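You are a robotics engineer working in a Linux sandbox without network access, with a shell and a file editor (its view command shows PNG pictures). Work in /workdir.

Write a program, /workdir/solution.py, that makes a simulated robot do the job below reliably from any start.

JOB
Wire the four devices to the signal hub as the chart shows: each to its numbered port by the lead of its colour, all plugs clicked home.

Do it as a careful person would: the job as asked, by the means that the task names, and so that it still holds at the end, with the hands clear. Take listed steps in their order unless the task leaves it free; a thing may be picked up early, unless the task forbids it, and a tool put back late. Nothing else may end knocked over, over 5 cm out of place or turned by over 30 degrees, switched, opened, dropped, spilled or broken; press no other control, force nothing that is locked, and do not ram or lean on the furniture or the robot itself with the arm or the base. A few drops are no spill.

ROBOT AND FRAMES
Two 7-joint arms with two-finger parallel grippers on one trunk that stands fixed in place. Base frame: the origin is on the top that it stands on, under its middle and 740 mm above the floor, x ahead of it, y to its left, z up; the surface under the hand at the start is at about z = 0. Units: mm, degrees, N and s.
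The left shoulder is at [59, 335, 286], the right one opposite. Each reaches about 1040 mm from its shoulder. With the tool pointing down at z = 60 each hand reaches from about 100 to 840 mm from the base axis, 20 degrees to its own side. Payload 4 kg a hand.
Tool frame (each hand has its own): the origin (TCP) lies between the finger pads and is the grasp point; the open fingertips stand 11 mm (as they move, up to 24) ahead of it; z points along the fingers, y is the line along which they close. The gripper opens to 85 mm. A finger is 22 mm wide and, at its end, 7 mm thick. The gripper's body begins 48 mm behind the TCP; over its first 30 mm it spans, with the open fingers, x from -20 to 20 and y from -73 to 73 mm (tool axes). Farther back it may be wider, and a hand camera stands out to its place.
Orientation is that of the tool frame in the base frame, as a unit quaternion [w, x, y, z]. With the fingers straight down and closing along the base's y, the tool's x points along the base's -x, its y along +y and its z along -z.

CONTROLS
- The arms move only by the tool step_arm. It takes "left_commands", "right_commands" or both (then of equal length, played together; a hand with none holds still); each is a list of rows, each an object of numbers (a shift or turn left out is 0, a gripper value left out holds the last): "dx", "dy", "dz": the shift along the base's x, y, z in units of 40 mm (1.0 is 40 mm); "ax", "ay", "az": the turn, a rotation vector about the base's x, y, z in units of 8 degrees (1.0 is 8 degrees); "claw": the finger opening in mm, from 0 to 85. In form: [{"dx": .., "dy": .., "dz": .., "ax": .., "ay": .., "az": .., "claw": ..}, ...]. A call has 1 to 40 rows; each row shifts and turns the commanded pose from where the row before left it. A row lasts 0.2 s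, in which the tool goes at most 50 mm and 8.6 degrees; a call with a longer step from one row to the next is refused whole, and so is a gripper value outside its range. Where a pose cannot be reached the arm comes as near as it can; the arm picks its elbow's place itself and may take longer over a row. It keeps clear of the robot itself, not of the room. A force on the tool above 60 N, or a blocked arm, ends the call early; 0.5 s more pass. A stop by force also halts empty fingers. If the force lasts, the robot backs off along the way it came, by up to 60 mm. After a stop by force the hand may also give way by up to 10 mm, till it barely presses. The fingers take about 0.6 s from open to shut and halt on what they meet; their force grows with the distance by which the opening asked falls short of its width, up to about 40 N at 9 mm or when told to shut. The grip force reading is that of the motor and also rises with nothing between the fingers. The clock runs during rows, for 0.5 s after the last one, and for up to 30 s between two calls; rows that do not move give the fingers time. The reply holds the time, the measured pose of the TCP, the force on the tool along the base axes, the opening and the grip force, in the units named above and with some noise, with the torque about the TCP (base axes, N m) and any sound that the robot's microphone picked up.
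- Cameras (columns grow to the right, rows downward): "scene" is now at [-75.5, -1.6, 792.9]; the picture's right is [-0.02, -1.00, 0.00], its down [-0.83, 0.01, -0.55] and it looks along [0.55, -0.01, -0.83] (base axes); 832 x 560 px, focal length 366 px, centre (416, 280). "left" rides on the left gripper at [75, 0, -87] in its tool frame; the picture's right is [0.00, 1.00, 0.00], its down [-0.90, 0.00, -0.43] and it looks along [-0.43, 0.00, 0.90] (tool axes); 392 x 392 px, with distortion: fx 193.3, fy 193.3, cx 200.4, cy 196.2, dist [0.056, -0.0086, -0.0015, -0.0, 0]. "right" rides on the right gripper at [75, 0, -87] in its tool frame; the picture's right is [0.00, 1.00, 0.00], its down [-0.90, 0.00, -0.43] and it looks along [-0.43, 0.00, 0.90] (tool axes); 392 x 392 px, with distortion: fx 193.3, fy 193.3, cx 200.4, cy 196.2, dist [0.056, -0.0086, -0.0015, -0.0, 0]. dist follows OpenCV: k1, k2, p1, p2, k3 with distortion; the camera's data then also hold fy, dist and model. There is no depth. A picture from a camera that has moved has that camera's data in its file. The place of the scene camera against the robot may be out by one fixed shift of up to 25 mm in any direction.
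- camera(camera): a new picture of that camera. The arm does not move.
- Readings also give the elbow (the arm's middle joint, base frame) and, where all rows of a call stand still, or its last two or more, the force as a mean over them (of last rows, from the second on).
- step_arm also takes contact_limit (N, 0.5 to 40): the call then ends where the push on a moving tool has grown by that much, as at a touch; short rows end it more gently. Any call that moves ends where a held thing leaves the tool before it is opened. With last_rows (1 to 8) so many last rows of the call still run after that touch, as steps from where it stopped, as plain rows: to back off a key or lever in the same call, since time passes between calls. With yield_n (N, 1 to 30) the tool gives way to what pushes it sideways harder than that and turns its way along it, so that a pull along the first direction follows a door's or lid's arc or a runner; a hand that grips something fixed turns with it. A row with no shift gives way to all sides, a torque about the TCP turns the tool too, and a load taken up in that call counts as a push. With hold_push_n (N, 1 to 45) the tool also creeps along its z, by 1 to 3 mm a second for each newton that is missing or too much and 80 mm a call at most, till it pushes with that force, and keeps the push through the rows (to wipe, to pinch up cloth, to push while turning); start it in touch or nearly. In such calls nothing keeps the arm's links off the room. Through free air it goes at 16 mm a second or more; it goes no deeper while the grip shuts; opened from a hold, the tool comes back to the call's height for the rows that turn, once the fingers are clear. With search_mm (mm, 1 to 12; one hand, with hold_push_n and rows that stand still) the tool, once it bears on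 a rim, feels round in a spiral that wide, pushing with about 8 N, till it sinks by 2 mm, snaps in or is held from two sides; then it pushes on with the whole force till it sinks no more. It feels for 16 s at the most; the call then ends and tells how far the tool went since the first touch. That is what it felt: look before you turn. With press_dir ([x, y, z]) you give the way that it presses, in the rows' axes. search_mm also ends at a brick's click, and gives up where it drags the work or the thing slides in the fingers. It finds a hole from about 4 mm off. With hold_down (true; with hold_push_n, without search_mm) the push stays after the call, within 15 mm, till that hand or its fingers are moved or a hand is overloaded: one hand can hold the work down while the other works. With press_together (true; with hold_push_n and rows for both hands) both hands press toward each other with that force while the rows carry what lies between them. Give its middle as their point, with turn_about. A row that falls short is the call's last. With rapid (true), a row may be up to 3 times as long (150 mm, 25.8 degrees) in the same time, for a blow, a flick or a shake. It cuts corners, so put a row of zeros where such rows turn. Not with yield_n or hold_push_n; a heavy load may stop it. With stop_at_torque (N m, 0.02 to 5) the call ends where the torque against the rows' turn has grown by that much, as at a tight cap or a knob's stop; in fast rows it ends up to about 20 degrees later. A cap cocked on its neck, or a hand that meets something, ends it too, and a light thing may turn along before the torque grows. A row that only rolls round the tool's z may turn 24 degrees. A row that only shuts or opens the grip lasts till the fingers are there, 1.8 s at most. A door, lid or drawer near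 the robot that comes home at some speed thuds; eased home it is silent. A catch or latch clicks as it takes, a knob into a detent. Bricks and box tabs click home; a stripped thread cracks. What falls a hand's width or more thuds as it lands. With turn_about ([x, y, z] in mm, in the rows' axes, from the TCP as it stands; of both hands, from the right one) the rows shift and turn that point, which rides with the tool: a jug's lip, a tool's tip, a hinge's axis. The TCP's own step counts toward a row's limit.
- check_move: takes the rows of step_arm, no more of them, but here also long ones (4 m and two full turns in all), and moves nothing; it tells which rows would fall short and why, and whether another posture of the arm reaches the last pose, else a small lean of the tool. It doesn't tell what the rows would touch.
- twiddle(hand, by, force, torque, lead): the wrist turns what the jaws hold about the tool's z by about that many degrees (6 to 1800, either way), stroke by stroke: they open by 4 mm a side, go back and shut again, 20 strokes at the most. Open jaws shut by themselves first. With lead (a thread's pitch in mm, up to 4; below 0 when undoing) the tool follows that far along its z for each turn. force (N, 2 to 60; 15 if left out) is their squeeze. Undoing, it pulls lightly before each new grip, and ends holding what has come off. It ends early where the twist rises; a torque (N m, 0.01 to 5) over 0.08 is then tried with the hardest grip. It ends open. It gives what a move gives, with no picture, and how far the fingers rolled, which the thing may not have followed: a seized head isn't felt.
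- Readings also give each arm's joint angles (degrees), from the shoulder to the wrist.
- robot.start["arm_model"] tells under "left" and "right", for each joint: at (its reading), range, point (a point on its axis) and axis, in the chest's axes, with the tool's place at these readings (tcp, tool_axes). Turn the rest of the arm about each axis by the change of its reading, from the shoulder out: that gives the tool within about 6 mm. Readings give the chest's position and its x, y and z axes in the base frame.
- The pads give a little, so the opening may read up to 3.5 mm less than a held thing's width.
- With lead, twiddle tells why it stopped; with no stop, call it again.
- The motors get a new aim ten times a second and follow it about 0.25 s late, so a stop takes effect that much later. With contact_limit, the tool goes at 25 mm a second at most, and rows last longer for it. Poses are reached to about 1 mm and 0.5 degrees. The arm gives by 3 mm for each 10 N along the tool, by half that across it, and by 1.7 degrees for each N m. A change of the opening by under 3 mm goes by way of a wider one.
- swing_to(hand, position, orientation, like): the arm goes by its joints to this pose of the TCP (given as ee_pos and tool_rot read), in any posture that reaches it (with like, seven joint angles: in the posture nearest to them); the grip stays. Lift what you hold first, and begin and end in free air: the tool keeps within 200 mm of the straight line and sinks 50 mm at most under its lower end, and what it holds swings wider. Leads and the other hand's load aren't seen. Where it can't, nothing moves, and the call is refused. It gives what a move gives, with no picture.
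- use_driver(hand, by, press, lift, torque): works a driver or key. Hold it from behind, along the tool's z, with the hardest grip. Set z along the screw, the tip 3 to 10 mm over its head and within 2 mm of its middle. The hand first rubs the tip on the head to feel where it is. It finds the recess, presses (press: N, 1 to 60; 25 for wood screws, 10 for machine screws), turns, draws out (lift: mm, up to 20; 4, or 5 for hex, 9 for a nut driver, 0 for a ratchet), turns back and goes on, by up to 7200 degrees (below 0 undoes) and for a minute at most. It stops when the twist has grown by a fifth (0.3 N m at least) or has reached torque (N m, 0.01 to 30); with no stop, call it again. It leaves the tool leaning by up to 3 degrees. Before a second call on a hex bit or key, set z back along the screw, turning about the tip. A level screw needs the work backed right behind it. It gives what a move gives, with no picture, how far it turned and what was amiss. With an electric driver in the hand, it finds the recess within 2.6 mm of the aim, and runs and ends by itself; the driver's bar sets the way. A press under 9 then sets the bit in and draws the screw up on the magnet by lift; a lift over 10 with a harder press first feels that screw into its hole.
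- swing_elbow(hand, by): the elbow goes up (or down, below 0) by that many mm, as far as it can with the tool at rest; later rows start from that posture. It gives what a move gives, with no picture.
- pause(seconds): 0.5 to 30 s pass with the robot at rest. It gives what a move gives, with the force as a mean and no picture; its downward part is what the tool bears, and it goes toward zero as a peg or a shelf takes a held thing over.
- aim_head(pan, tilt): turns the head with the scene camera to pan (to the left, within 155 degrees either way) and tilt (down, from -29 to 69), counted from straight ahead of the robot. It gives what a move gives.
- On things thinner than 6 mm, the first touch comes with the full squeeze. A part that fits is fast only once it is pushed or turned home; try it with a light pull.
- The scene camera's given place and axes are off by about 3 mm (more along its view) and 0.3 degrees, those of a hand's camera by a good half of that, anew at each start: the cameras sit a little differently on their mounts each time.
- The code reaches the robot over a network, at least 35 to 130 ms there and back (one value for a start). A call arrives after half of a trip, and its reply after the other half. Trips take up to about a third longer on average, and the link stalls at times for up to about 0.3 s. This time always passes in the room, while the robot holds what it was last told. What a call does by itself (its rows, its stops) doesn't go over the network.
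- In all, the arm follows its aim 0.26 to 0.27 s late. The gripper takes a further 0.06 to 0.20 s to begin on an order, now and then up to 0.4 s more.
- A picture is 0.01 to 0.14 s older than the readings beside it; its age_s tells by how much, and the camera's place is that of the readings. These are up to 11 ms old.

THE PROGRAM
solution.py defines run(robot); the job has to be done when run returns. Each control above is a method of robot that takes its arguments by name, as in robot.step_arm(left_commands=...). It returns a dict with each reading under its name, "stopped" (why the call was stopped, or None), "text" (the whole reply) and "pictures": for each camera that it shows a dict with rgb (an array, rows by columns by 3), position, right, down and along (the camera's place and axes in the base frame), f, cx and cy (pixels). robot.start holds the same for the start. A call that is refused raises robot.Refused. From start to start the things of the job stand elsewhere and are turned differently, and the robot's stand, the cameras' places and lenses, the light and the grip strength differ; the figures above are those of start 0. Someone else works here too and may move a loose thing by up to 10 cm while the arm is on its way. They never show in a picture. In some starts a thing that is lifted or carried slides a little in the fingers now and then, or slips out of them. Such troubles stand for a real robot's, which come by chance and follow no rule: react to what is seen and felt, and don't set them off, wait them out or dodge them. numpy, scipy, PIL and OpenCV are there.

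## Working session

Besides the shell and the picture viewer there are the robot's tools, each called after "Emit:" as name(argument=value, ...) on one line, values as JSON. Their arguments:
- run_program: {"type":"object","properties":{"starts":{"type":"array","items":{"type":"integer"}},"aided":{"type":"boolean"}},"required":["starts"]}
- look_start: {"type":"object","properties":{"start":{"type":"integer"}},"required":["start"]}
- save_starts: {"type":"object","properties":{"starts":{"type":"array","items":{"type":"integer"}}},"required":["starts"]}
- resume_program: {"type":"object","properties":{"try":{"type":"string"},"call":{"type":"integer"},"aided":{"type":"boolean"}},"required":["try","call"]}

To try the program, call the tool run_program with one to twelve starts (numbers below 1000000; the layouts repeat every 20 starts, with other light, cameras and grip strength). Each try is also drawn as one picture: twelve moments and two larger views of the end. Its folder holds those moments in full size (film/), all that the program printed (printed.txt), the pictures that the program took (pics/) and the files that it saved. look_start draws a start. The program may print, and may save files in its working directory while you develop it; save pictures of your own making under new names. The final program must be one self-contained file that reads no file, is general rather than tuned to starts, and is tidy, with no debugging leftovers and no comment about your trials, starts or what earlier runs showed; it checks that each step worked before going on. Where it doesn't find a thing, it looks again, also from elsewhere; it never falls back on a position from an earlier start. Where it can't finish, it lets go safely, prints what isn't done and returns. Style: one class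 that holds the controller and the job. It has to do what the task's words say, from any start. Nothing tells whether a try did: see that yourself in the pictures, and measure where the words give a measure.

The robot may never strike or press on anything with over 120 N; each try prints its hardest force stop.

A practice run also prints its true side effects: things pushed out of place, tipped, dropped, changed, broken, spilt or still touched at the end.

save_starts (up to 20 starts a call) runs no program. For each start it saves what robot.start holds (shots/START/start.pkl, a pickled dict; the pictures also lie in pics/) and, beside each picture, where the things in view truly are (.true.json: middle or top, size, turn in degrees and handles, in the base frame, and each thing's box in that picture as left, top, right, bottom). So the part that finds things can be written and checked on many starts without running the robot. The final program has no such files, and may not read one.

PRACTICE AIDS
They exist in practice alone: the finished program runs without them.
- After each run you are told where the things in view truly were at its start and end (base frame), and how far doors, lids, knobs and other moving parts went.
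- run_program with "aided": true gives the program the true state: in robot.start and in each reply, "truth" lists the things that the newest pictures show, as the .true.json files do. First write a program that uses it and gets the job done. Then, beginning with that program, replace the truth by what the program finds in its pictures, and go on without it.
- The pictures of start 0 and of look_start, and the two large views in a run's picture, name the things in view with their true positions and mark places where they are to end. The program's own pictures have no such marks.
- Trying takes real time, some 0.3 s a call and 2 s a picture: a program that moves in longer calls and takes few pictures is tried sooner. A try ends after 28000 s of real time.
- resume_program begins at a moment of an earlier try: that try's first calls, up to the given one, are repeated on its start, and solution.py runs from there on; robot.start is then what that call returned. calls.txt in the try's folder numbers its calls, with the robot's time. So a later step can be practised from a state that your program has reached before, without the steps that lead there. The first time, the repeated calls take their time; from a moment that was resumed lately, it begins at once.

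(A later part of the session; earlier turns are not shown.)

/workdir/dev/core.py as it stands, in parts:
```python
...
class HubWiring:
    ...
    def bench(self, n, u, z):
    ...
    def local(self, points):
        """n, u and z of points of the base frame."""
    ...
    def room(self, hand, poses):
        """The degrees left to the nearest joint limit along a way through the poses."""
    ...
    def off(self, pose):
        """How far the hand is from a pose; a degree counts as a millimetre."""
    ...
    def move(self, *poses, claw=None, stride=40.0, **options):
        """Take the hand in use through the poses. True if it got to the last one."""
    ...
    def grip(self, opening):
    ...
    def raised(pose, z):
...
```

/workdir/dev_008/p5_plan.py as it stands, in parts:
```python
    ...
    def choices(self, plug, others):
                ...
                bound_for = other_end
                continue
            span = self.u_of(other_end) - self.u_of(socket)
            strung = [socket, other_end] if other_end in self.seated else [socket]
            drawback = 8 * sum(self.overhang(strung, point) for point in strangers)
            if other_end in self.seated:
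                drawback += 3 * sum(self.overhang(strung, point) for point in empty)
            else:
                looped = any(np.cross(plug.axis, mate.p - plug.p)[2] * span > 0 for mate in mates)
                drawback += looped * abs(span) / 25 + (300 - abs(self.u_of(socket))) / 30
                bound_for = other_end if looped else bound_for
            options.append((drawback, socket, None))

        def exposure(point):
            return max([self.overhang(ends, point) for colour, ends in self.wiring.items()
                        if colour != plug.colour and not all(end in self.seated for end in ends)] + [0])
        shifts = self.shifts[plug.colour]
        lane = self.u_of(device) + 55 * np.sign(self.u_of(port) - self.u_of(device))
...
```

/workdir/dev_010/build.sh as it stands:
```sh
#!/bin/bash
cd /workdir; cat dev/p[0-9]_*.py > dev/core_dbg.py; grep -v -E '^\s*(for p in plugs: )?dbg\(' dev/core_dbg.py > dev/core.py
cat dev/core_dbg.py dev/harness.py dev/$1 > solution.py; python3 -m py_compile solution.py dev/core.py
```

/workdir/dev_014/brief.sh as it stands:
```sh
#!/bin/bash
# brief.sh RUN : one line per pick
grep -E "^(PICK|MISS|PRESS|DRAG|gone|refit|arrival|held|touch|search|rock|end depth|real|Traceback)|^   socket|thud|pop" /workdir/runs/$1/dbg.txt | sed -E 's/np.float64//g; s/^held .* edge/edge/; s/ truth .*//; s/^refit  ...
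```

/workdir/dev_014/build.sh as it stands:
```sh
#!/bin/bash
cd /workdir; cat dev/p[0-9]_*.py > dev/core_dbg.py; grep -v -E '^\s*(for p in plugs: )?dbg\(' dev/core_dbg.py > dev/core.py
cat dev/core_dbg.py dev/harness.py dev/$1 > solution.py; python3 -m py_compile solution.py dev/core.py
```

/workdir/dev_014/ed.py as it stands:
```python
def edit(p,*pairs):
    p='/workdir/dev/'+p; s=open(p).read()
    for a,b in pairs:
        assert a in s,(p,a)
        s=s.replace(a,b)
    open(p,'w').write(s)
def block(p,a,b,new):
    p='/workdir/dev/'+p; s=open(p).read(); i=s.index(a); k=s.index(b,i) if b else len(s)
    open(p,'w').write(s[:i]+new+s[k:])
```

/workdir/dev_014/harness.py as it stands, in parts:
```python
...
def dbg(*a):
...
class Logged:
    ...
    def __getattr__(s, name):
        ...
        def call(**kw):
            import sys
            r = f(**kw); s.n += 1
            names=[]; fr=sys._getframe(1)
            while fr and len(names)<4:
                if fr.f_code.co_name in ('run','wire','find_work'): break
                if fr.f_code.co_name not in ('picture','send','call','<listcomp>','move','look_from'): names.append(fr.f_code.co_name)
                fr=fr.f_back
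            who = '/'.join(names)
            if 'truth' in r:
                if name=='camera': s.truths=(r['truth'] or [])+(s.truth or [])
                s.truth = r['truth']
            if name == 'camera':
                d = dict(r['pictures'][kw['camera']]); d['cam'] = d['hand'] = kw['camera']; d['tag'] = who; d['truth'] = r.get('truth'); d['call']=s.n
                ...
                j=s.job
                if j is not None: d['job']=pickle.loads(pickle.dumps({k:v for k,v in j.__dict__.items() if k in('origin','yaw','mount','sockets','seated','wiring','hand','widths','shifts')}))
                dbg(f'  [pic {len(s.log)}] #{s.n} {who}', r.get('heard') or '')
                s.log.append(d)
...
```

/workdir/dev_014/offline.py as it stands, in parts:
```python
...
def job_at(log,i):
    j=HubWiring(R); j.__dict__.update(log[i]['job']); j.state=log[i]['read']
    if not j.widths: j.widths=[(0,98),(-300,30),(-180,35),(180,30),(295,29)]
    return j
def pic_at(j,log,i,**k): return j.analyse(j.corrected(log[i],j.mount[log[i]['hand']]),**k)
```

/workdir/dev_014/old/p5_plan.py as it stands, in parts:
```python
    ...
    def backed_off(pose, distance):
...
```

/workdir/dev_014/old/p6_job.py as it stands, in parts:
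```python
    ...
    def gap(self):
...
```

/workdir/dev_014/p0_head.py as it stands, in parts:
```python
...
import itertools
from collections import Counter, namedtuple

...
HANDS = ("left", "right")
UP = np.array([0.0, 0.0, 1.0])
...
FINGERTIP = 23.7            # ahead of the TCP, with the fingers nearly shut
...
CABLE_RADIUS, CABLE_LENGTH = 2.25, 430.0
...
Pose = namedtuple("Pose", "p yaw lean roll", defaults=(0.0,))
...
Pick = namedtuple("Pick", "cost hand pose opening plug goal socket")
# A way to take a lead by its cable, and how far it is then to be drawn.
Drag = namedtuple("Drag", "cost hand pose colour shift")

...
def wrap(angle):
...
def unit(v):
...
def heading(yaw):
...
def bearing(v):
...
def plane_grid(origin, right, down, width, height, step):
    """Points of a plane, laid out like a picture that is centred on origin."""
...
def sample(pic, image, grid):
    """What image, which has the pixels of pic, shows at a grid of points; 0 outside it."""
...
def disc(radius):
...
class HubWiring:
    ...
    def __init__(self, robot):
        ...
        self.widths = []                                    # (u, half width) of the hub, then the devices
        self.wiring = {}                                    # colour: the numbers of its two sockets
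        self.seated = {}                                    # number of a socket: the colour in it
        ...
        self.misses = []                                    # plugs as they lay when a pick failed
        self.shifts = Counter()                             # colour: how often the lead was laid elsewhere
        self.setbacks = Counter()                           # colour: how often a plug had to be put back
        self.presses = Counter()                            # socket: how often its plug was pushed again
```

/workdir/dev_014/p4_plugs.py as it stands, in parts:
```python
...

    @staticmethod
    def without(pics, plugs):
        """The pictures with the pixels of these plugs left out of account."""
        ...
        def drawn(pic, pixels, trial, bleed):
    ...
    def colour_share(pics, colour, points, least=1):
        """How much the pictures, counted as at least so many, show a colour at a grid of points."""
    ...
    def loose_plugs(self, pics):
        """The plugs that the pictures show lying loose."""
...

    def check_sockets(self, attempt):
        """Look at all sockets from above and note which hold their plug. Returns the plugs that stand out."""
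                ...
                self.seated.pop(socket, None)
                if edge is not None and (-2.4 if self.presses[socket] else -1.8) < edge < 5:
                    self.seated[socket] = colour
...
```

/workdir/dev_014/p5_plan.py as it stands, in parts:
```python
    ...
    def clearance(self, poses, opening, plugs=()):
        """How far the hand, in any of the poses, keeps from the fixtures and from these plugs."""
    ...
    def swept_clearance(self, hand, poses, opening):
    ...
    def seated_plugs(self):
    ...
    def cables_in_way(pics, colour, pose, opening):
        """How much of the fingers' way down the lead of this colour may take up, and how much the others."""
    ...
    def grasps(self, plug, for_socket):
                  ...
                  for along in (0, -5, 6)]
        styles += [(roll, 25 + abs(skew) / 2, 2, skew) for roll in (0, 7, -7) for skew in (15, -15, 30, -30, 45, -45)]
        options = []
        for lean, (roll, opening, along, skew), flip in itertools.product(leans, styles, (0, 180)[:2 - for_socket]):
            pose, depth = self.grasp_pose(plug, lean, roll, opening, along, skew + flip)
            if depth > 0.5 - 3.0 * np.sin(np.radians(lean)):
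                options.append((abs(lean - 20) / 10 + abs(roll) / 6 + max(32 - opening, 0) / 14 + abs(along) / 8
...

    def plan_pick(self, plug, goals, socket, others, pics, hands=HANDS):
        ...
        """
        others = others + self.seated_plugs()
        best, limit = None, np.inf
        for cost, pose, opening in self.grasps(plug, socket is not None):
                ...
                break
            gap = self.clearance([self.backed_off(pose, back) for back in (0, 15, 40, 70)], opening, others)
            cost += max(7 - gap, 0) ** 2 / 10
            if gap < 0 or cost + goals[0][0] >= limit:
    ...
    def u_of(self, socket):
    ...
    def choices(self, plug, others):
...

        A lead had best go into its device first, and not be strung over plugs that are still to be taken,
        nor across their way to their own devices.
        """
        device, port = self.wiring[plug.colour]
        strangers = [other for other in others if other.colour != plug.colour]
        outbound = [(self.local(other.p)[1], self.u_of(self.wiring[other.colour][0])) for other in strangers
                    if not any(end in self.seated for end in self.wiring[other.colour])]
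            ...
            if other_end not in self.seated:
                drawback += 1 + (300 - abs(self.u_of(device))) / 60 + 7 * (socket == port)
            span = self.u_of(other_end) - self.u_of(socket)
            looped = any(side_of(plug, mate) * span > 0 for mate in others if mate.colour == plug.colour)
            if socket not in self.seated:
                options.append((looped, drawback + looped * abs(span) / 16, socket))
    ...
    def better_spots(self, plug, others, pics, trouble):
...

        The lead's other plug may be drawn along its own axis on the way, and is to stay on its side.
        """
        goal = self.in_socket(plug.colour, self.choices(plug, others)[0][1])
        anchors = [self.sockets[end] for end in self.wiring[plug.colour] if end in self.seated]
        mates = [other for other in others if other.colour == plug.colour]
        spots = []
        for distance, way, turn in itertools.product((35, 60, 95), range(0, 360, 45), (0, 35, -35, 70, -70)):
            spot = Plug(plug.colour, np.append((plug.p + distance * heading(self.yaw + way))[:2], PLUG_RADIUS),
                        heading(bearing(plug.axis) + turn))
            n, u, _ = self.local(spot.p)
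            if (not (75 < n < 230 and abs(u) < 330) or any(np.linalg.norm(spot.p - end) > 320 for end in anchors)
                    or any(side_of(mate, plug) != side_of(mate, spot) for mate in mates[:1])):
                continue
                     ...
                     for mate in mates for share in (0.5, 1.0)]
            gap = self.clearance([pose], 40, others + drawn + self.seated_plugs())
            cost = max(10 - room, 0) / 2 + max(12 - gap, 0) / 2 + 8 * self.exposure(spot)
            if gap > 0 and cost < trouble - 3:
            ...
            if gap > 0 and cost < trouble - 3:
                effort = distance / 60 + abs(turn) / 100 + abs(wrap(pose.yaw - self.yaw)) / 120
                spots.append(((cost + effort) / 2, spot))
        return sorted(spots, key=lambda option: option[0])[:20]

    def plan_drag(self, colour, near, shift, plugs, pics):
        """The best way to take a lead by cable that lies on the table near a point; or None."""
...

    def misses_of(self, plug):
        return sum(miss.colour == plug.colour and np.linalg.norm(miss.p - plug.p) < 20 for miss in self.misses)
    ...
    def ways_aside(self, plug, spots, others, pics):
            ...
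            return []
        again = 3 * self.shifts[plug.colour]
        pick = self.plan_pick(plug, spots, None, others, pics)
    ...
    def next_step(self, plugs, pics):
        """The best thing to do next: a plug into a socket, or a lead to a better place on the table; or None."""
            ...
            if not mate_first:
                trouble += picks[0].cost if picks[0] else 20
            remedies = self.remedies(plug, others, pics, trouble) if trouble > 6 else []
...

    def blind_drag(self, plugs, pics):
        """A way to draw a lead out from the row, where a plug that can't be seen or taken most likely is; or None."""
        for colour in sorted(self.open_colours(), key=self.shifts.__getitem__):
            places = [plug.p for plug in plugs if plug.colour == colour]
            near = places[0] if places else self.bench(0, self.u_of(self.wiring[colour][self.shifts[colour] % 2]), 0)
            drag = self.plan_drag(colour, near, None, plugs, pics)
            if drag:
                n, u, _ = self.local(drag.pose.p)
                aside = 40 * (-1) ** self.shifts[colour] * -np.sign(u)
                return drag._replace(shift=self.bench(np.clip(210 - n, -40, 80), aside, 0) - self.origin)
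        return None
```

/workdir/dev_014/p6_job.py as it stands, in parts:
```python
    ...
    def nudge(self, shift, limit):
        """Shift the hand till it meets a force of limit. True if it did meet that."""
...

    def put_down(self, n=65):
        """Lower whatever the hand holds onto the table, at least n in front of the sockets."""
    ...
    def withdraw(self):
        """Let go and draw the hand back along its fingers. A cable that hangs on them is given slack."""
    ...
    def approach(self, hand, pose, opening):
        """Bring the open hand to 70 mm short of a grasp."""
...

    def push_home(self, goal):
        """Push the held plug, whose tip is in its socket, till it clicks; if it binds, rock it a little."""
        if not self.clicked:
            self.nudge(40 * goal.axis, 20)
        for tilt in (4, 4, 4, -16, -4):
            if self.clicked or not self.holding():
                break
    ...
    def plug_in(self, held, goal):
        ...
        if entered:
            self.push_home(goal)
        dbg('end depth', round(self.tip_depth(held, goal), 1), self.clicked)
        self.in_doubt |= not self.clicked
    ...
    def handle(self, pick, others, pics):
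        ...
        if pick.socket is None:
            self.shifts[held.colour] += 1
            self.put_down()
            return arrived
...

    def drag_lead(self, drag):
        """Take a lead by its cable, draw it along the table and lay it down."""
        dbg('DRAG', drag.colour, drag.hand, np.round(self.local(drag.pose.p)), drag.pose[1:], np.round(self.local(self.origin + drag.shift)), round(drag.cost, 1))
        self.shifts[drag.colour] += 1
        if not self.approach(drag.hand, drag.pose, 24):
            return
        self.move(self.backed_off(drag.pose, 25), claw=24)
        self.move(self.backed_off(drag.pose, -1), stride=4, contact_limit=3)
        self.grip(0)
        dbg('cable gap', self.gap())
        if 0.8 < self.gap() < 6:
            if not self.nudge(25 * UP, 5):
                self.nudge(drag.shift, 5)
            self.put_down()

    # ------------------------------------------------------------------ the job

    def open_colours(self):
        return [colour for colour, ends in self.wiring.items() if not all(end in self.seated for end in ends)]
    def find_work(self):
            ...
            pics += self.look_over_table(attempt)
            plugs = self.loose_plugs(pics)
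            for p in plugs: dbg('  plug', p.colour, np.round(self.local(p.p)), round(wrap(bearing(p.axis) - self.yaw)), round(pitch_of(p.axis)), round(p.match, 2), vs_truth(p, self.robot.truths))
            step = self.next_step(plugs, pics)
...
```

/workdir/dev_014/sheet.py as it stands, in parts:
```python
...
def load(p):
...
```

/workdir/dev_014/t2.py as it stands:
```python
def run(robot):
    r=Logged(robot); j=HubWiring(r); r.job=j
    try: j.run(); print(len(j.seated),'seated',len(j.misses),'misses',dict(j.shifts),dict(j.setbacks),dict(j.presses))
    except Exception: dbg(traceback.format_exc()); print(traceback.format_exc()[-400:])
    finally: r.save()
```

View /workdir/v/s.png

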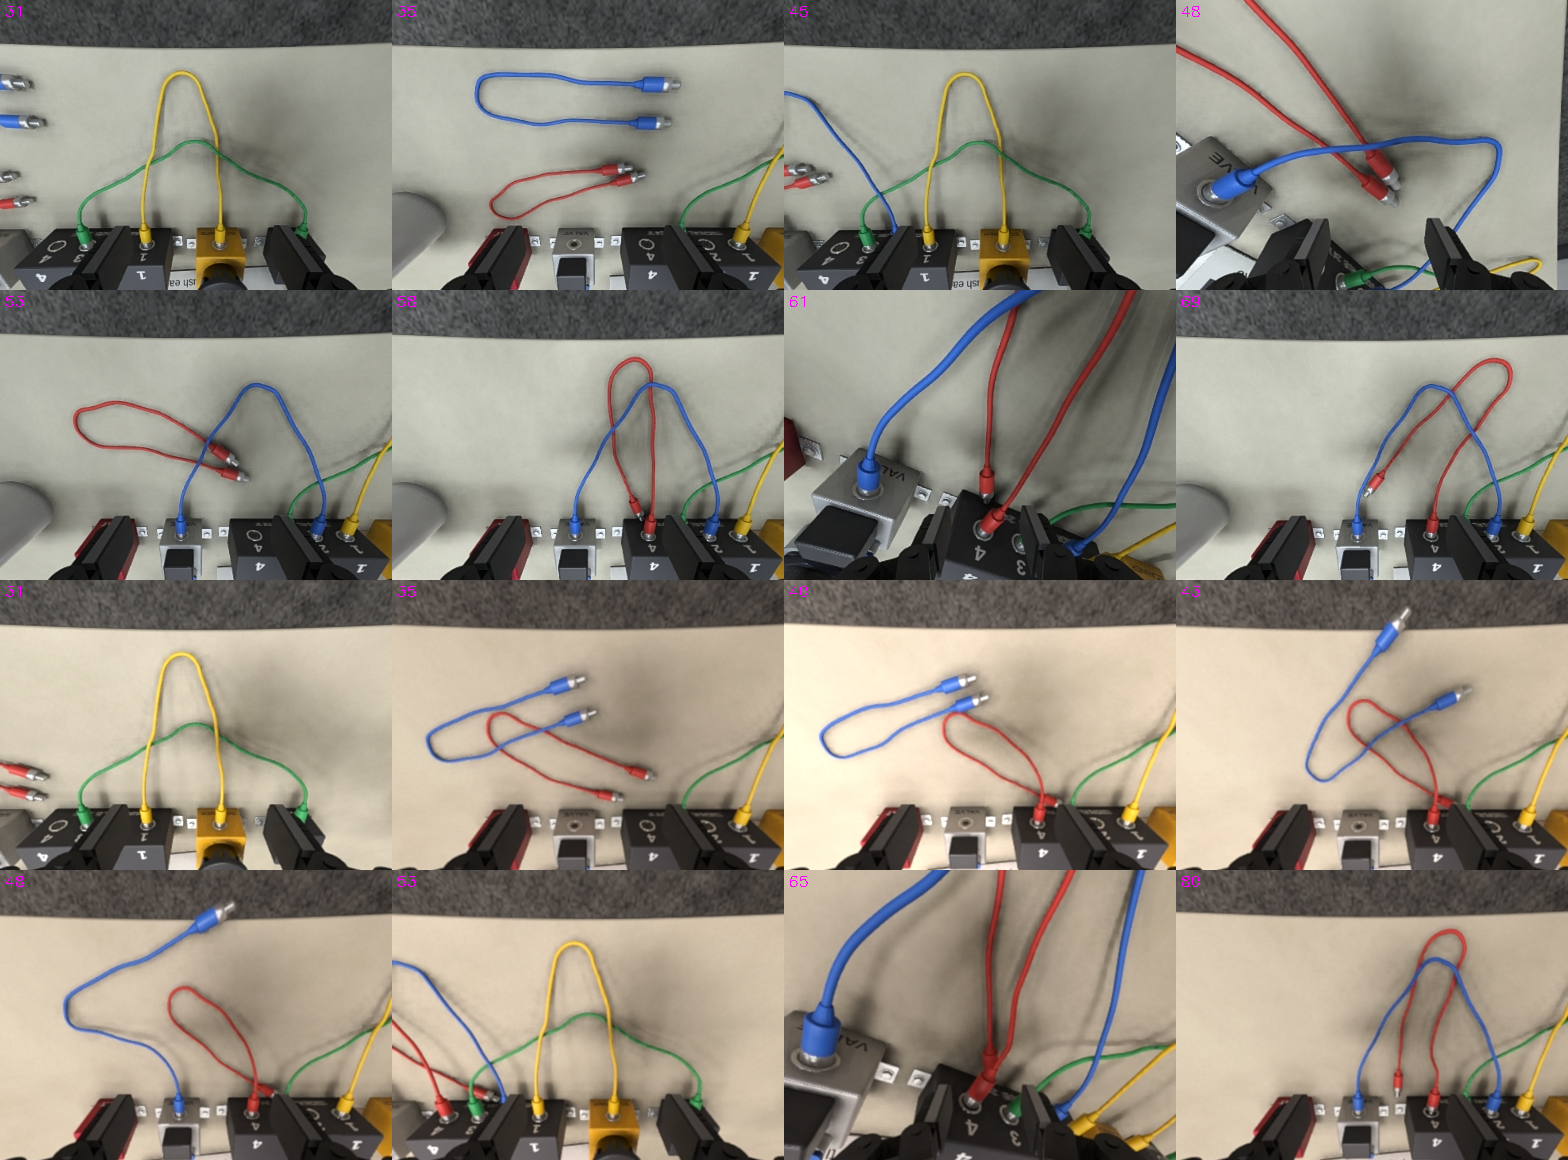

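```bash
cd /workdir; python3 - <<'E'
import glob,re,collections,numpy as np
D=collections.defaultdict(list)
for d in sorted(glob.glob('runs/01[124]_*')):
    t=open(d+'/dbg.txt').read()
    m=re.findall(r'^   socket (\d) (\w+) (\S+)',t,re.M)[-8:]
    if len(m)==8 and all(x[2]!='None' for x in m):
        for s,c,e in m: D[c,'hub' if int(s)<4 else 'dev'].append(float(e))
for k in sorted(D): print(k,np.round(np.mean(D[k]),2),np.round(np.std(D[k]),2),sorted(D[k])[:6],sorted(D[k])[-3:],len(D[k]))
E
python3 dev/sheet.py 014_start20805 "[74,75,76]" 1.3 3
```

```text
('blue', 'dev') -0.04 0.74 [-1.75, -1.25, -1.0, -0.75, -0.75, -0.5] [1.0, 1.0, 1.75] 28
('blue', 'hub') 0.32 0.59 [-1.5, -0.5, -0.25, -0.25, -0.25, -0.25] [1.0, 1.25, 1.5] 28
('green', 'dev') 0.25 0.69 [-1.0, -0.75, -0.5, -0.5, -0.5, -0.5] [1.5, 1.5, 1.5] 28
('green', 'hub') 0.52 0.51 [-0.25, -0.25, -0.25, 0.0, 0.0, 0.0] [1.25, 1.5, 1.5] 28
('red', 'dev') 1.09 0.63 [0.0, 0.25, 0.25, 0.5, 0.5, 0.5] [2.0, 2.0, 2.25] 28
('red', 'hub') 0.81 0.78 [-1.75, -0.25, -0.25, 0.0, 0.25, 0.25] [1.75, 2.0, 2.0] 28
('yellow', 'dev') 1.29 0.49 [0.25, 0.25, 0.75, 0.75, 0.75, 1.0] [1.75, 2.25, 2.5] 28
('yellow', 'hub') 0.92 0.45 [0.0, 0.25, 0.5, 0.5, 0.5, 0.5] [1.5, 1.75, 2.0] 28
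```

View /workdir/v/s.png

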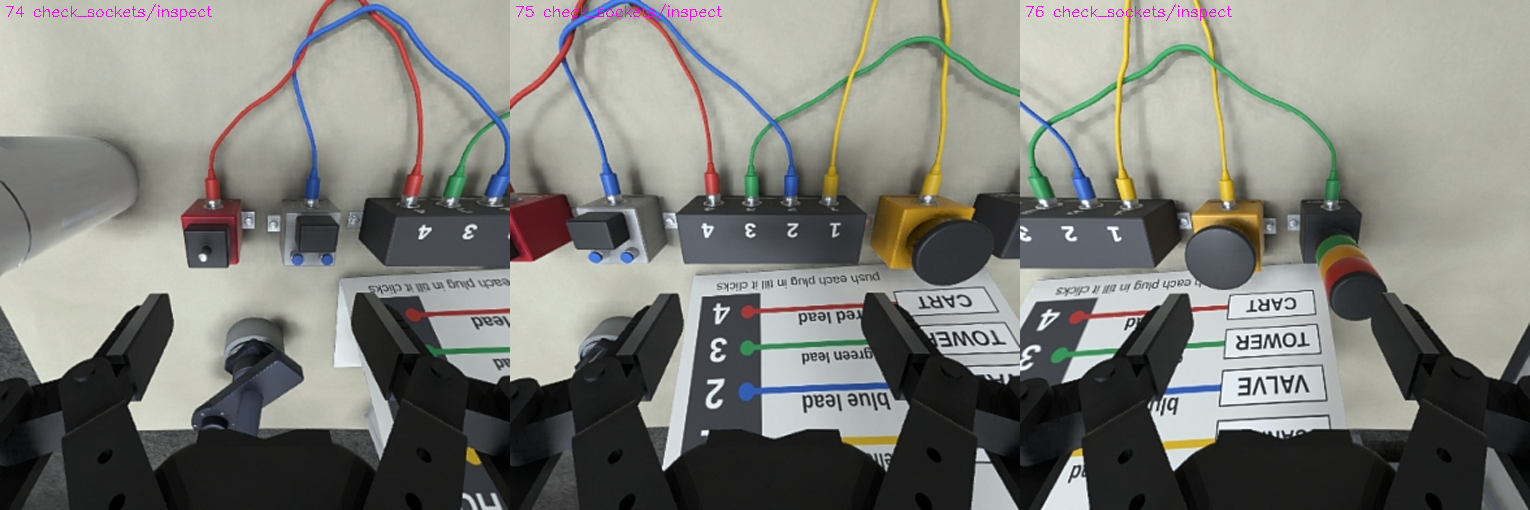

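```bash
cd /workdir/dev; python3 - <<'E'
from ed import *
edit('p0_head.py',
('''# A way to take a lead by its cable, and how far it is then to be drawn.
Drag = namedtuple("Drag", "cost hand pose colour shift")''','''# A way to take a lead by its cable, and the poses through which it is then to be drawn.
Drag = namedtuple("Drag", "cost hand pose opening colour way")'''),
('''        self.wiring = {}  ''','''        self.table_end = None                               # n of the table's edge
        self.wiring = {}  '''))
edit('p4_plugs.py',
('''    def check_sockets(self, attempt):''','''    def find_table_end(self, pics):
        """How far in front of the row the table gives way to the floor."""
        grid = plane_grid(self.bench(310, 0, 0), heading(self.yaw + 90), heading(self.yaw), 400, 300, 1.0)
        views = np.array([sample(pic, pic["balanced"], grid).mean(2) for pic in pics])
        brightness = np.ma.median(np.ma.masked_equal(np.hstack(views), 0), axis=1).filled(0)
        return self.local(grid[ndimage.gaussian_filter1d(brightness, 3, order=1).argmin(), 0])[0]

    def check_sockets(self, attempt):'''),
('(-2.4 if self.presses[socket] else -1.8) < edge < 5','(-2.1 if self.presses[socket] else -0.6) < edge < 5'))
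edit('p5_plan.py',
('''    @staticmethod
    def in_tool(plug, pose):''','''    def obstacles(self, plugs):
        """These plugs, the seated ones, and the stiff cable behind each of those."""
        seated = self.seated_plugs()
        return plugs + seated + [plug._replace(p=plug.p - 22 * plug.axis) for plug in seated]

    def grasp_clearance(self, pose, opening, obstacles):
        """How far the hand keeps from everything else while it comes down to a pose and shuts."""
        coming = self.clearance([self.backed_off(pose, back) for back in (0, 15, 40, 70)], opening, obstacles)
        return min(coming, self.clearance([pose], 14, obstacles) + 3)

    @staticmethod
    def in_tool(plug, pose):'''),
('''        others = others + self.seated_plugs()
''','''        obstacles = self.obstacles(others)
'''),
('''            gap = self.clearance([self.backed_off(pose, back) for back in (0, 15, 40, 70)], opening, others)
''','''            gap = self.grasp_clearance(pose, opening, obstacles)
'''),
('''        The lead's other plug may be drawn along its own axis on the way, and is to stay on its side.
''','''        The lead's other plug may be drawn along its own axis on the way, and is to stay on its side.
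        A plug that is pushed back along its cable tends to spring forward again.
'''),
('''            if (not (75 < n < 230 and abs(u) < 330) or any(np.linalg.norm(spot.p - end) > 320 for end in anchors)
''','''            if (not (45 < n < self.table_end - 45 and abs(u) < 330)
                    or any(np.linalg.norm(spot.p - end) > 320 for end in anchors)
'''),
('''            gap = self.clearance([pose], 40, others + drawn + self.seated_plugs())
''','''            gap = self.grasp_clearance(pose, 40, self.obstacles(others + drawn))
'''),
('''                effort = distance / 60 + abs(turn) / 100 + abs(wrap(pose.yaw - self.yaw)) / 120
''','''                effort = (distance / 60 + abs(turn) / 100 + abs(wrap(pose.yaw - self.yaw)) / 120
                          + len(anchors) * max((plug.p - spot.p) @ plug.axis, 0) / 15)
'''))
block('p5_plan.py','    def plan_drag(','    def misses_of(','''    def cable_points(self, pics, colour):
        """Places where the pictures show a lead's cable on or just over the table, as (clearness, point, yaw)."""
        yaws = np.arange(0, 180, 6)
        rays = np.array([np.outer(np.arange(-14, 15, 2), heading(yaw)) for yaw in yaws])
        for z in (CABLE_RADIUS, 9, 16, 23):
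            grid = plane_grid(self.bench(self.table_end / 2, 0, z), heading(self.yaw + 90), heading(self.yaw),
                              900, self.table_end - 30, 1.0)
            ridge = cv2.GaussianBlur(self.colour_share(pics, colour, grid, 2), (0, 0), 1.5)
            for point in grid[(ridge == cv2.dilate(ridge, disc(4))) & (ridge > 0.4)]:
                support = self.colour_share(pics, colour, point + rays, 2).mean(1)
                if support.max() > (0.5 if z == CABLE_RADIUS else 0.75):
                    yield support.max(), point, yaws[support.argmax()]

    def plan_drag(self, colour, near, shift, plugs, pics):
        """The best way to take a lead by its cable near a point and to shift it; or None."""
        obstacles = self.obstacles(plugs)
        places = [(np.linalg.norm(point - near) / 15 + point[2] / 12 + 3 * (1 - clearness), point, yaw)
                  for clearness, point, yaw in self.cable_points(pics, colour)
                  if all(np.linalg.norm(point - plug.p) > 38 for plug in plugs)]
        best, limit = None, np.inf
        for (cost, point, yaw), flip, lean in itertools.product(sorted(places, key=lambda place: place[0]),
                                                                (0, 180), (0, 10)):
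            if cost >= limit:
                break
            pose = Pose(np.append(point[:2], CABLE_RADIUS), yaw + flip, lean)
            pose = self.backed_off(pose, FINGERTIP - CABLE_RADIUS + 11 * np.sin(np.radians(lean)))
            lifted = self.raised(pose, pose.p[2] + 25)
            n, u, z = self.local(lifted.p + shift)
            way = [lifted, lifted._replace(p=self.bench(min(n, self.table_end - 35), u, z))]
            if self.grasp_clearance(pose, 24, obstacles) < 3 or self.clearance(way, 4) < 3:
                continue
            cost += lean / 10 + 25 * sum(self.cables_in_way(pics, colour, pose, 24))
            for hand in HANDS:
                total = cost + 0.7 * (hand != self.hand)
                if total < limit and self.room(hand, [self.raised(pose, 170), pose, *way]) > 6:
                    best, limit = Drag(total, hand, pose, 24, colour, way), total
        return best

    def crossing(self, pics, colour):
        """Where along the row a lead hangs over the table's edge, or None."""
        grid = plane_grid(self.bench(self.table_end + 3, 0, 5), heading(self.yaw + 90), UP, 1000, 36, 1.0)
        share = cv2.GaussianBlur(self.colour_share(pics, colour, grid, 2), (0, 0), 1.0)
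        return self.local(grid.reshape(-1, 3)[share.argmax()])[1] if share.max() > 0.55 else None

    def plan_rescue(self, colour, pics):
        """A way to fetch back a lead that hangs over the table's edge; or None.

        The cable is taken just beyond the edge and lifted till its plug is over the table. It is then
        laid down to one side, so that the plug trails toward the socket that it is meant for.
        """
        u = self.crossing(pics, colour)
        if u is None:
            return None
        start, finish = sorted(self.wiring[colour], key=lambda end: end not in self.seated)
        root = self.u_of(start) if start in self.seated else u
        side = np.sign(self.u_of(finish) - self.u_of(start))
        options = []
        for aside, turn, flip, hand in itertools.product((140, 100, -140, -100), (80, 40, 0), (0, 180), HANDS):
            sense = side * np.sign(aside)
            places = ((self.table_end + 17, u, -5, 0), (self.table_end + 17, u, 45, 0),
                      (self.table_end - 35, (u + root) / 2, 170, 0), (125, root, 235, 0),
                      (140, root - 0.65 * side * aside, 150, 0.6 * turn), (160, root - side * aside, 50, turn))
            pose, *way = [Pose(self.bench(*place), self.yaw + flip + sense * yaw, 0.0) for *place, yaw in places]
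            if self.room(hand, [self.raised(pose, 170), pose, *way]) > 4 and self.swept_clearance(hand, way, 4) > 5:
                cost = (140 - abs(aside)) / 40 + 3 * (aside < 0) + (80 - turn) / 40 + 0.7 * (hand != self.hand)
                options.append(Drag(cost, hand, pose, 40, colour, way))
        return min(options, key=lambda option: option.cost, default=None)

''')
edit('p5_plan.py',
('''        options = []
        for plug in plugs:
            others = [other for other in plugs if other is not plug]
''','''        on_table = Counter(plug.colour for plug in plugs + self.seated_plugs() if self.local(plug.p)[0] < self.table_end)
        options = [(3 * self.shifts[colour] - 6, self.plan_rescue(colour, pics))
                   for colour in self.wiring if on_table[colour] < 2]
        for plug in plugs:
            others = [other for other in plugs if other is not plug]
'''))
block('p5_plan.py','    def blind_drag(',None,'''    def blind_drag(self, plugs, pics):
        """A way to draw a lead out from the row, where a plug that can't be seen or taken most likely is; or None."""
        for colour in sorted(self.open_colours(), key=self.shifts.__getitem__):
            places = [plug.p for plug in plugs if plug.colour == colour]
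            near = places[0] if places else self.bench(0, self.u_of(self.wiring[colour][self.shifts[colour] % 2]), 0)
            way = (45, -45, 80, -80, 0)[self.shifts[colour] % 5] * np.sign(self.u_of(self.wiring[colour][0]))
            drag = self.plan_drag(colour, near, 85 * heading(self.yaw + way), plugs, pics)
            if drag and self.shifts[colour] < 12:
                return drag
        return None
''')
block('p6_job.py','    def drag_lead(','    # ------------------------------------------------------------------ the job','''    def drag_lead(self, drag):
        """Take a lead by its cable, draw it along and lay it down."""
        dbg('DRAG', drag.colour, drag.hand, np.round(self.local(drag.pose.p)), round(wrap(drag.pose.yaw - self.yaw)), drag.pose.lean, np.round(self.local(drag.way[-1].p)), round(drag.cost, 1))
        self.shifts[drag.colour] += 1
        if not self.approach(drag.hand, drag.pose, drag.opening):
            return
        self.move(self.backed_off(drag.pose, 40), claw=drag.opening)
        self.move(self.backed_off(drag.pose, -1), stride=4, contact_limit=3)
        dbg('arrival', round(self.off(drag.pose), 1))
        if self.off(drag.pose) > 12:
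            return
        self.grip(0)
        dbg('cable gap', self.gap())
        if 0.8 < self.gap() < drag.opening / 2:
            self.move(*drag.way, stride=10, contact_limit=5)
            self.put_down()

''')
edit('p6_job.py',
('''    def put_down(self, n=65):''','''    def put_down(self, n=40):'''),
('''            plugs = self.loose_plugs(pics)
''','''            self.table_end = self.table_end or self.find_table_end(pics)
            plugs = self.loose_plugs(pics)
'''),
('''    def push_home(self, goal):
        """Push the held plug, whose tip is in its socket, till it clicks; if it binds, rock it a little."""
        if not self.clicked:
            self.nudge(40 * goal.axis, 20)
        for tilt in (4, 4, 4, -16, -4):
''','''    def push_home(self, goal, rock=True):
        """Push the held plug, whose tip is in its socket, till it clicks; if it binds, rock it a little."""
        if not self.clicked:
            self.nudge(40 * goal.axis, 20)
        for tilt in (4, 4, 4, -16, -4) if rock else ():
'''),
('''                self.push_home(goal)
            self.withdraw()''','''                self.push_home(goal, rock=self.presses[socket] > 1)
            self.withdraw()'''))
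edit('harness.py',("'widths','shifts')","'widths','shifts','table_end')"))
edit('offline.py',("    if not j.widths:","    j.table_end=j.table_end or 249.0\n    if not j.widths:"))
edit('brief.sh',('|arrival|','|arrival|cable gap|'))
E
./build.sh t2.py
cat > /tmp/e8.py <<'E'
import sys,re; sys.path.insert(0,'/workdir/dev')
from offline import *
def show(run,idx,misses=0,shifts=None,quiet=False):
    log=load(run)
    if isinstance(idx,int): idx=[idx,idx+1,idx+2]
    j=job_at(log,idx[-1]); j.hand=log[idx[-1]]['hand']; j.shifts=Counter(shifts or {})
    if quiet: C.dbg=lambda *a:None
    t=time.time(); pics=[pic_at(j,log,i) for i in idx]; j.table_end=j.find_table_end(pics); pl=j.loose_plugs(pics); t1=time.time(); j.misses=pl*misses; pk=j.next_step(pl,pics)
    if isinstance(pk,Drag): print(run,idx[0],round(j.table_end),'DRAG',pk.colour,pk.hand,np.round(j.local(pk.pose.p)),np.round(j.local(pk.way[-1].p)),round(pk.cost,1),'t',round(time.time()-t1,1)); return
    print(run,idx[0],round(j.table_end),'PICK',pk and (pk.plug.colour,np.round(j.local(pk.plug.p)),round(wrap(bearing(pk.plug.axis)-j.yaw)),'to',pk.socket,np.round(j.local(pk.goal.p)),round(wrap(bearing(pk.goal.axis)-j.yaw)),round(float(pk.cost),1),pk.hand,round(wrap(pk.pose.yaw-j.yaw)),pk.pose[2:],pk.opening),'t',round(t1-t,1),round(time.time()-t1,1))
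if __name__=='__main__':
  for a in sys.argv[1:]:
    run,*ii=a.split(':')
    for i in ii: show(run,int(i))
E
python3 /tmp/e8.py 014_start20408:31:40:49:54 014_start20805:31:45:58 014_start20614:31:35:40:53 | sed 's/np.float64//g; s/array//g' | cut -c1-220
```

```text
   option red [ 35. 158.   8.] [(4, 1.1, 6.1), (3, 22.4, 7.0)] trouble 6.1 [(4.0, ('Pick', 1.5))]
   option red [ 76. 147.   8.] [(3, 8.2, 0.7), (4, 15.3, 0.7)] trouble 0 []
   option blue [213. 157.   8.] [(1, 10.0, 0.7), (5, 30.1, 0.7)] trouble 0 []
   option blue [172. 155.   8.] [(5, 17.5, 0.7), (1, 22.7, 0.7)] trouble 0.7 []
014_start20408 31 248 PICK ('red', ([ 76., 147.,   8.]), -105, 'to', None, ([76., 87.,  8.]), -105, 5.5, 'left', 75, (20, 0), 32) t 1.0 1.9
  twins [(([214., 157.,   8.]), (0.9)), (([170., 154.,   8.]), (0.73)), (([214., 156.,   8.]), (0.78)), (([213., 189.,   8.]), (0.31))]
   option red [137. 126.  11.] [(3, 18.6, 0.6)] trouble 0.6 []
   option blue [214. 157.   8.] [(1, 10.0, 0.0), (5, 16.7, 0.0)] trouble 5.6 []
   option blue [170. 154.   8.] [(5, 4.0, 7.4), (1, 22.7, 7.4)] trouble 15.3 [(3.7, ('Pick', 4.3)), (8.3, ('Drag', 1.2))]
014_start20408 40 248 PICK ('blue', ([170., 154.,   8.]), -87, 'to', None, ([170.,  59.,   8.]), -87, 8.0, 'left', 93, (20, 0), 32) t 2.9 2.7
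  twins [(([238.,  76.,   8.]), (0.93)), (([262., 114.,   8.]), (0.71)), (([238.,  76.,   8.]), (0.92)), (([263., 113.,   8.]), (0.71))]
   option blue [238.  76.   8.] [(5, 3.0, 1.2), (1, 22.7, 1.2)] trouble 1.2 []
   option blue [263. 113.   8.] [(1, 10.0, 0.3), (5, 15.7, 0.3)] trouble 0 []
014_start20408 49 248 DRAG blue left [265. 123.  -5.] [160. 263.  50.] -6.0 t 0.5
014_start20408 54 248 DRAG blue left [265. 172.  -5.] [160. 320.  50.] -6.0 t 0.1
   option red [ 95. 147.   8.] [(3, 22.2, 0.0), (5, 15.3, 0.6)] trouble 0 []
   option red [ 53. 141.   8.] [(5, 1.1, 7.0), (3, 36.4, 6.3)] trouble 7.0 [(3.0, ('Pick', 5.1)), (7.7, ('Drag', 2.9))]
   option blue [214.  80.   8.] [(1, 10.0, 1.9), (4, 27.1, 1.9)] trouble 0 []
   option blue [172.  81.   8.] [(4, 14.5, 0.6), (1, 22.7, 0.6)] trouble 0.6 []
014_start20805 31 248 PICK ('red', ([ 53., 141.,   8.]), -85, 'to', None, ([ 53., 106.,   8.]), -155, 8.1, 'right', 95, (5, 14), 25) t 1.2 2.7
  twins [(([ 92., 105.,   8.]), (0.83)), (([109., 126.,   8.]), (0.7)), (([ 92., 104.,   8.]), (0.81)), (([ 98., 129.,   8.]), (0.36))]
   option red [ 92. 105.   8.] [(5, 1.1, None), (3, 22.3, None)] trouble 20 [(3.0, ('Pick', 11.2)), (7.8, ('Drag', 4.9)), (5.0, ('Pick', 7.6)), (8.7, ('Drag', 3.4))]
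   option red [109. 126.   8.] [(3, 8.1, 9.3), (5, 15.3, 9.3)] trouble 0 []
014_start20805 45 248 DRAG red right [109. 187.  25.] [148. 148.  50.] 12.1 t 4.8
   option red [32. 83.  8.] [(5, 0.0, None)] trouble 20 [(3.2, ('Pick', 13.3)), (8.5, ('Drag', 0.7))]
014_start20805 58 248 DRAG red right [ 77. 104.  24.] [132. 104.  49.] 9.2 t 1.8
   option red [ 36. 136.   8.] [(4, 1.1, 8.0), (3, 22.3, 6.1)] trouble 8.0 [(4.0, ('Pick', 1.8))]
   option red [ 75. 119.   8.] [(3, 8.1, 0.7), (4, 15.3, 1.9)] trouble 0 []
   option blue [193. 192.   8.] [(1, 10.0, 3.5), (5, 23.4, 3.7)] trouble 0 []
   option blue [154. 179.   8.] [(5, 10.7, 2.8), (1, 22.6, 2.8)] trouble 2.8 []
014_start20614 31 248 PICK ('red', ([ 75., 119.,   8.]), -114, 'to', None, ([117.,  76.,   8.]), -79, 5.8, 'left', 66, (20, 0), 32) t 1.3 5.4
   option red [74. 84.  8.] [(3, 8.1, 0.0), (4, 15.3, 1.2)] trouble 0 []
   option red [ 32. 134.   8.] [(4, 1.1, 8.6), (3, 22.3, 7.4)] trouble 8.6 [(3.0, ('Pick', 5.5)), (7.7, ('Drag', 3.3))]
   option blue [193. 192.   8.] [(1, 10.0, 2.8), (5, 22.5, 3.0)] trouble 0 []
   option blue [153. 178.   8.] [(5, 9.8, 1.1), (1, 22.6, 1.0)] trouble 1.1 []
014_start20614 35 247 PICK ('red', ([74., 84.,  8.]), -112, 'to', 3, ([22., 67., 45.]), -180, 8.1, 'left', 68, (20, 0), 32) t 1.2 3.6
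   option red [18. 44.  8.] [(4, 19.0, None)] trouble 20 [(3.5, None), (9.3, ('Drag', 2.9))]
   option blue [192. 192.   8.] [(1, 10.4, None), (5, 15.6, None)] trouble 8.0 [(3.0, None), (9.9, None)]
   option blue [170. 176.  11.] [(5, 3.0, None), (1, 23.0, None)] trouble 25.9 [(3.0, ('Pick', 13.5)), (9.2, ('Drag', 1.5))]
014_start20614 40 248 DRAG blue left [152. 227.  24.] [152. 112.  49.] 10.7 t 10.2
   option red [20. 41.  8.] [(4, 0.0, None)] trouble 20 [(3.5, None), (9.2, ('Drag', 2.6))]
014_start20614 53 247 DRAG red left [ 61. 105.  24.] [141. 105.  49.] 11.8 t 1.8
```

```bash
cd /workdir; python3 - <<'E'
import glob,re,collections,numpy as np
rows=[]
for d in sorted(glob.glob('runs/01[0124]_*')):
    t=open(d+'/dbg.txt').read()
    for blk in re.split(r'^(?=PICK|DRAG|PRESS)',t,flags=re.M):
        m=re.match(r'PICK (\w+) \[([^\]]*)\] to (\w+)',blk)
        r=re.search(r'^replan \((?:np.float64\()?([\d.]+)\)?, (-?\d+), (-?\d+), ([\d.]+)',blk,re.M)
        if m and r: rows.append((float(r.group(1)),d[5:],m.group(1),[round(float(x)) for x in m.group(2).split()][:2],m.group(3),r.groups()[1:],'MISS' if re.search('^MISS',blk,re.M) else '',(re.findall(r'^arrival (\S+)',blk,re.M) or [''])[0]))
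for lo,hi in ((0,2),(2,4),(4,6),(6,9),(9,99)):
    s=[r for r in rows if lo<=r[0]<hi]; print(lo,hi,len(s),sum(bool(r[6]) for r in s))
for r in sorted(rows):
    if r[0]>=5 and r[1]>'011': print(*r)
E
```

```text
0 2 272 5
2 4 50 10
4 6 14 3
6 9 9 4
9 99 4 4
5.0 012_start2303 red [41, 186] 4 ('20', '0', '32.5')  1.5
5.2 012_start5608 red [36, 157] 4 ('40', '0', '32.5')  1.1
5.5 012_start4507 red [47, -7] 4 ('20', '7', '40.0')  1.2
5.5 012_start9013 red [55, 138] 4 ('20', '7', '32.5')  0.8
5.7 012_start7811 green [38, -147] 7 ('34', '0', '40.0')  2.2
5.7 014_start20007 red [45, -43] 4 ('20', '7', '40.0')  1.7
5.8 014_start20112 blue [163, 110] None ('20', '0', '47.5')  1.5
5.8 014_start20517 green [21, -106] None ('5', '-14', '25')  0.6
6.2 014_start20311 green [41, -154] 7 ('40', '0', '40.0')  2.2
6.3 014_start20517 green [1, -129] None ('34', '0', '25')  0.5
6.5 014_start20007 green [187, -116] 2 ('20', '0', '32')  1.1
6.7 014_start21018 red [42, 179] 5 ('20', '0', '47.5') MISS 0.5
7.0 011_start14 red [37, 136] 4 ('14', '7', '40.0')  1.7
7.0 014_start20209 green [41, -79] 7 ('20', '-7', '40.0') MISS 1.9
9.3 014_start20805 red [92, 105] 5 ('14', '0', '47.5') MISS 0.7
10.6 014_start20614 red [28, 58] 4 ('20', '-7', '32.5') MISS 2.3
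10.7 014_start20614 red [28, 59] 4 ('20', '-7', '32.5') MISS 1.9
11.6 014_start20805 red [92, 105] 5 ('14', '0', '47.5') MISS 1.3
```

```bash
cd /workdir/dev; python3 - <<'E'
from ed import *
edit('p0_head.py',
('''        self.shifts = Counter()                             # colour: how often the lead was laid elsewhere
''','''        self.shifts = defaultdict(list)                     # colour: the ways in which the lead was shifted
'''),('from collections import Counter, namedtuple','from collections import Counter, defaultdict, namedtuple'))
edit('p5_plan.py',
('''        styles += [(roll, 25 + abs(skew) / 2, 2, skew) for roll in (0, 7, -7) for skew in (15, -15, 30, -30, 45, -45)]
''','''        skews = (15, -15, 30, -30) + (() if for_socket else (45, -45))
        styles += [(roll, 25 + abs(skew) / 2, 2, skew) for roll in (0, 7, -7) for skew in skews]
'''),
('''        A lead had best go into its device first, and not be strung over plugs that are still to be taken,
        nor across their way to their own devices.
''','''        A lead had best go into its device first, above all if its other plug might end under the hub's
        ports. It should not be strung over plugs that are still to be taken, nor across their way.
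'''),
('''        strangers = [other for other in others if other.colour != plug.colour]
        outbound''','''        mates = [other for other in others if other.colour == plug.colour]
        strangers = [other for other in others if other.colour != plug.colour]
        hub_first = 7 + 7 * any(self.local(mate.p)[0] < 70 for mate in mates)
        outbound'''),
('+ 7 * (socket == port)','+ hub_first * (socket == port)'),
('for mate in others if mate.colour == plug.colour)\n            if socket not in','for mate in mates)\n            if socket not in'),
('''        A plug that is pushed back along its cable tends to spring forward again.
''','''        A lead with one end in tends to spring back, most of all along its cable or where it did before.
'''),
('''                effort = (distance / 60 + abs(turn) / 100 + abs(wrap(pose.yaw - self.yaw)) / 120
                          + len(anchors) * max((plug.p - spot.p) @ plug.axis, 0) / 15)
''','''                effort = distance / 60 + abs(turn) / 100 + abs(wrap(pose.yaw - self.yaw)) / 120
                effort += sum(4 * max(unit(spot.p - plug.p) @ futile, 0) ** 4
                              for futile in [-plug.axis] + self.shifts[plug.colour] if anchors)
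'''),
('again = 3 * self.shifts[plug.colour]','again = 3 * len(self.shifts[plug.colour])'),
('(3 * self.shifts[colour] - 6,','(3 * len(self.shifts[colour]) - 6,'),
('trouble += picks[0].cost if picks[0] else 20','trouble += 0.7 * picks[0].cost if picks[0] else 20'))
block('p5_plan.py','    def blind_drag(',None,'''    def blind_drag(self, plugs, pics):
        """A way to draw a lead out from the row, where a plug that can't be seen or taken most likely is; or None."""
        for tries, colour in sorted((len(self.shifts[colour]), colour) for colour in self.open_colours()):
            places = [plug.p for plug in plugs if plug.colour == colour]
            near = places[0] if places else self.bench(0, self.u_of(self.wiring[colour][tries % 2]), 0)
            way = (45, -45, 80, -80, 0)[tries % 5] * np.sign(self.u_of(self.wiring[colour][0]))
            drag = tries < 14 and self.plan_drag(colour, near, 85 * heading(self.yaw + way), plugs, pics)
            if drag:
                return drag
        return None
''')
edit('p6_job.py',
('''            self.shifts[held.colour] += 1
''','''            self.shifts[held.colour].append(unit(pick.goal.p - pick.plug.p))
'''),
('''        self.shifts[drag.colour] += 1
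''','''        self.shifts[drag.colour].append(unit(drag.way[-1].p - drag.way[0].p))
'''))
edit('t2.py',('dict(j.shifts)','{k:len(v) for k,v in j.shifts.items() if v}'))
E
./build.sh t2.py; sed -i 's/j.shifts=Counter(shifts or {})/j.shifts=defaultdict(list)/' /tmp/e8.py
sed -i 's/for i in ii: show(run,int(i))/for i in ii: show(run,int(i),quiet=True)/' /tmp/e8.py
python3 /tmp/e8.py 014_start20408:31:40:49:54 014_start20805:31:45:58 014_start20614:31:35:40:53:62 | sed 's/np.float64//g; s/array//g' | cut -c1-220
```

```text
014_start20408 31 248 PICK ('red', ([ 35., 158.,   8.]), -106, 'to', 4, ([ 22., 295.,  45.]), -180, 7.2, 'left', 59, (40, 0), 32.5) t 1.2 0.7
014_start20408 40 248 PICK ('blue', ([170., 154.,   8.]), -87, 'to', None, ([170.,  59.,   8.]), -87, 8.0, 'left', 93, (20, 0), 32) t 2.5 2.4
014_start20408 49 248 DRAG blue left [265. 123.  -5.] [160. 263.  50.] -6.0 t 0.6
014_start20408 54 248 DRAG blue left [265. 172.  -5.] [160. 320.  50.] -6.0 t 0.2
014_start20805 31 248 PICK ('red', ([ 53., 141.,   8.]), -85, 'to', 5, ([ 23., 295.,  45.]), -180, 8.1, 'right', 65, (14, 7), 40.0) t 1.2 1.4
014_start20805 45 248 DRAG red right [109. 187.  25.] [148. 148.  50.] 12.1 t 5.3
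014_start20805 58 248 DRAG red right [ 77. 104.  24.] [132. 104.  49.] 9.4 t 1.7
014_start20614 31 248 PICK ('red', ([ 36., 136.,   8.]), -114, 'to', 4, ([ 21., 295.,  45.]), -180, 9.1, 'left', 36, (20, 0), 40.0) t 1.2 3.8
014_start20614 35 247 PICK ('red', ([ 32., 134.,   8.]), -108, 'to', None, ([ 57., 158.,   8.]), -178, 8.5, 'left', 27, (20, 0), 47.5) t 1.1 3.5
014_start20614 40 248 DRAG blue left [152. 227.  24.] [152. 112.  49.] 10.7 t 9.4
014_start20614 53 247 DRAG red left [ 61. 105.  24.] [141. 105.  49.] 10.9 t 1.3
014_start20614 62 248 PICK ('red', ([28., 58.,  8.]), -148, 'to', 4, ([ 21., 295.,  45.]), -180, 9.9, 'left', 17, (14, -7), 32.5) t 2.1 2.1
```

```bash
cd /workdir/dev; python3 - <<'E'
from ed import *
edit('p5_plan.py',
('''        """How far the hand keeps from everything else while it comes down to a pose and shuts."""
        coming = self.clearance([self.backed_off(pose, back) for back in (0, 15, 40, 70)], opening, obstacles)
        return min(coming, self.clearance([pose], 14, obstacles) + 3)
''','''        """How far the hand keeps from obstacles while it comes down to a pose; below 0 if it would shut on one."""
        shut = self.clearance([pose], 10, obstacles)
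        if shut < 0:
            return shut
        return self.clearance([self.backed_off(pose, back) for back in (0, 15, 40, 70)], opening, obstacles)
'''))
E
./build.sh t2.py
python3 /tmp/e8.py  014_start20805:45:58 014_start20614:53:62 | sed 's/np.float64//g; s/array//g' | cut -c1-220
```

```text
014_start20805 45 248 PICK ('red', ([109., 126.,   8.]), -85, 'to', None, ([151., 168.,   8.]), -85, 11.7, 'right', 50, (14, 7), 47.5) t 2.9 3.2
014_start20805 58 248 DRAG red right [ 77. 104.  24.] [132. 104.  49.] 9.4 t 0.8
014_start20614 53 247 DRAG red left [ 61. 105.  24.] [141. 105.  49.] 10.9 t 0.7
014_start20614 62 248 DRAG red left [75. 89. 24.] [155.  89.  49.] 10.1 t 1.0
```

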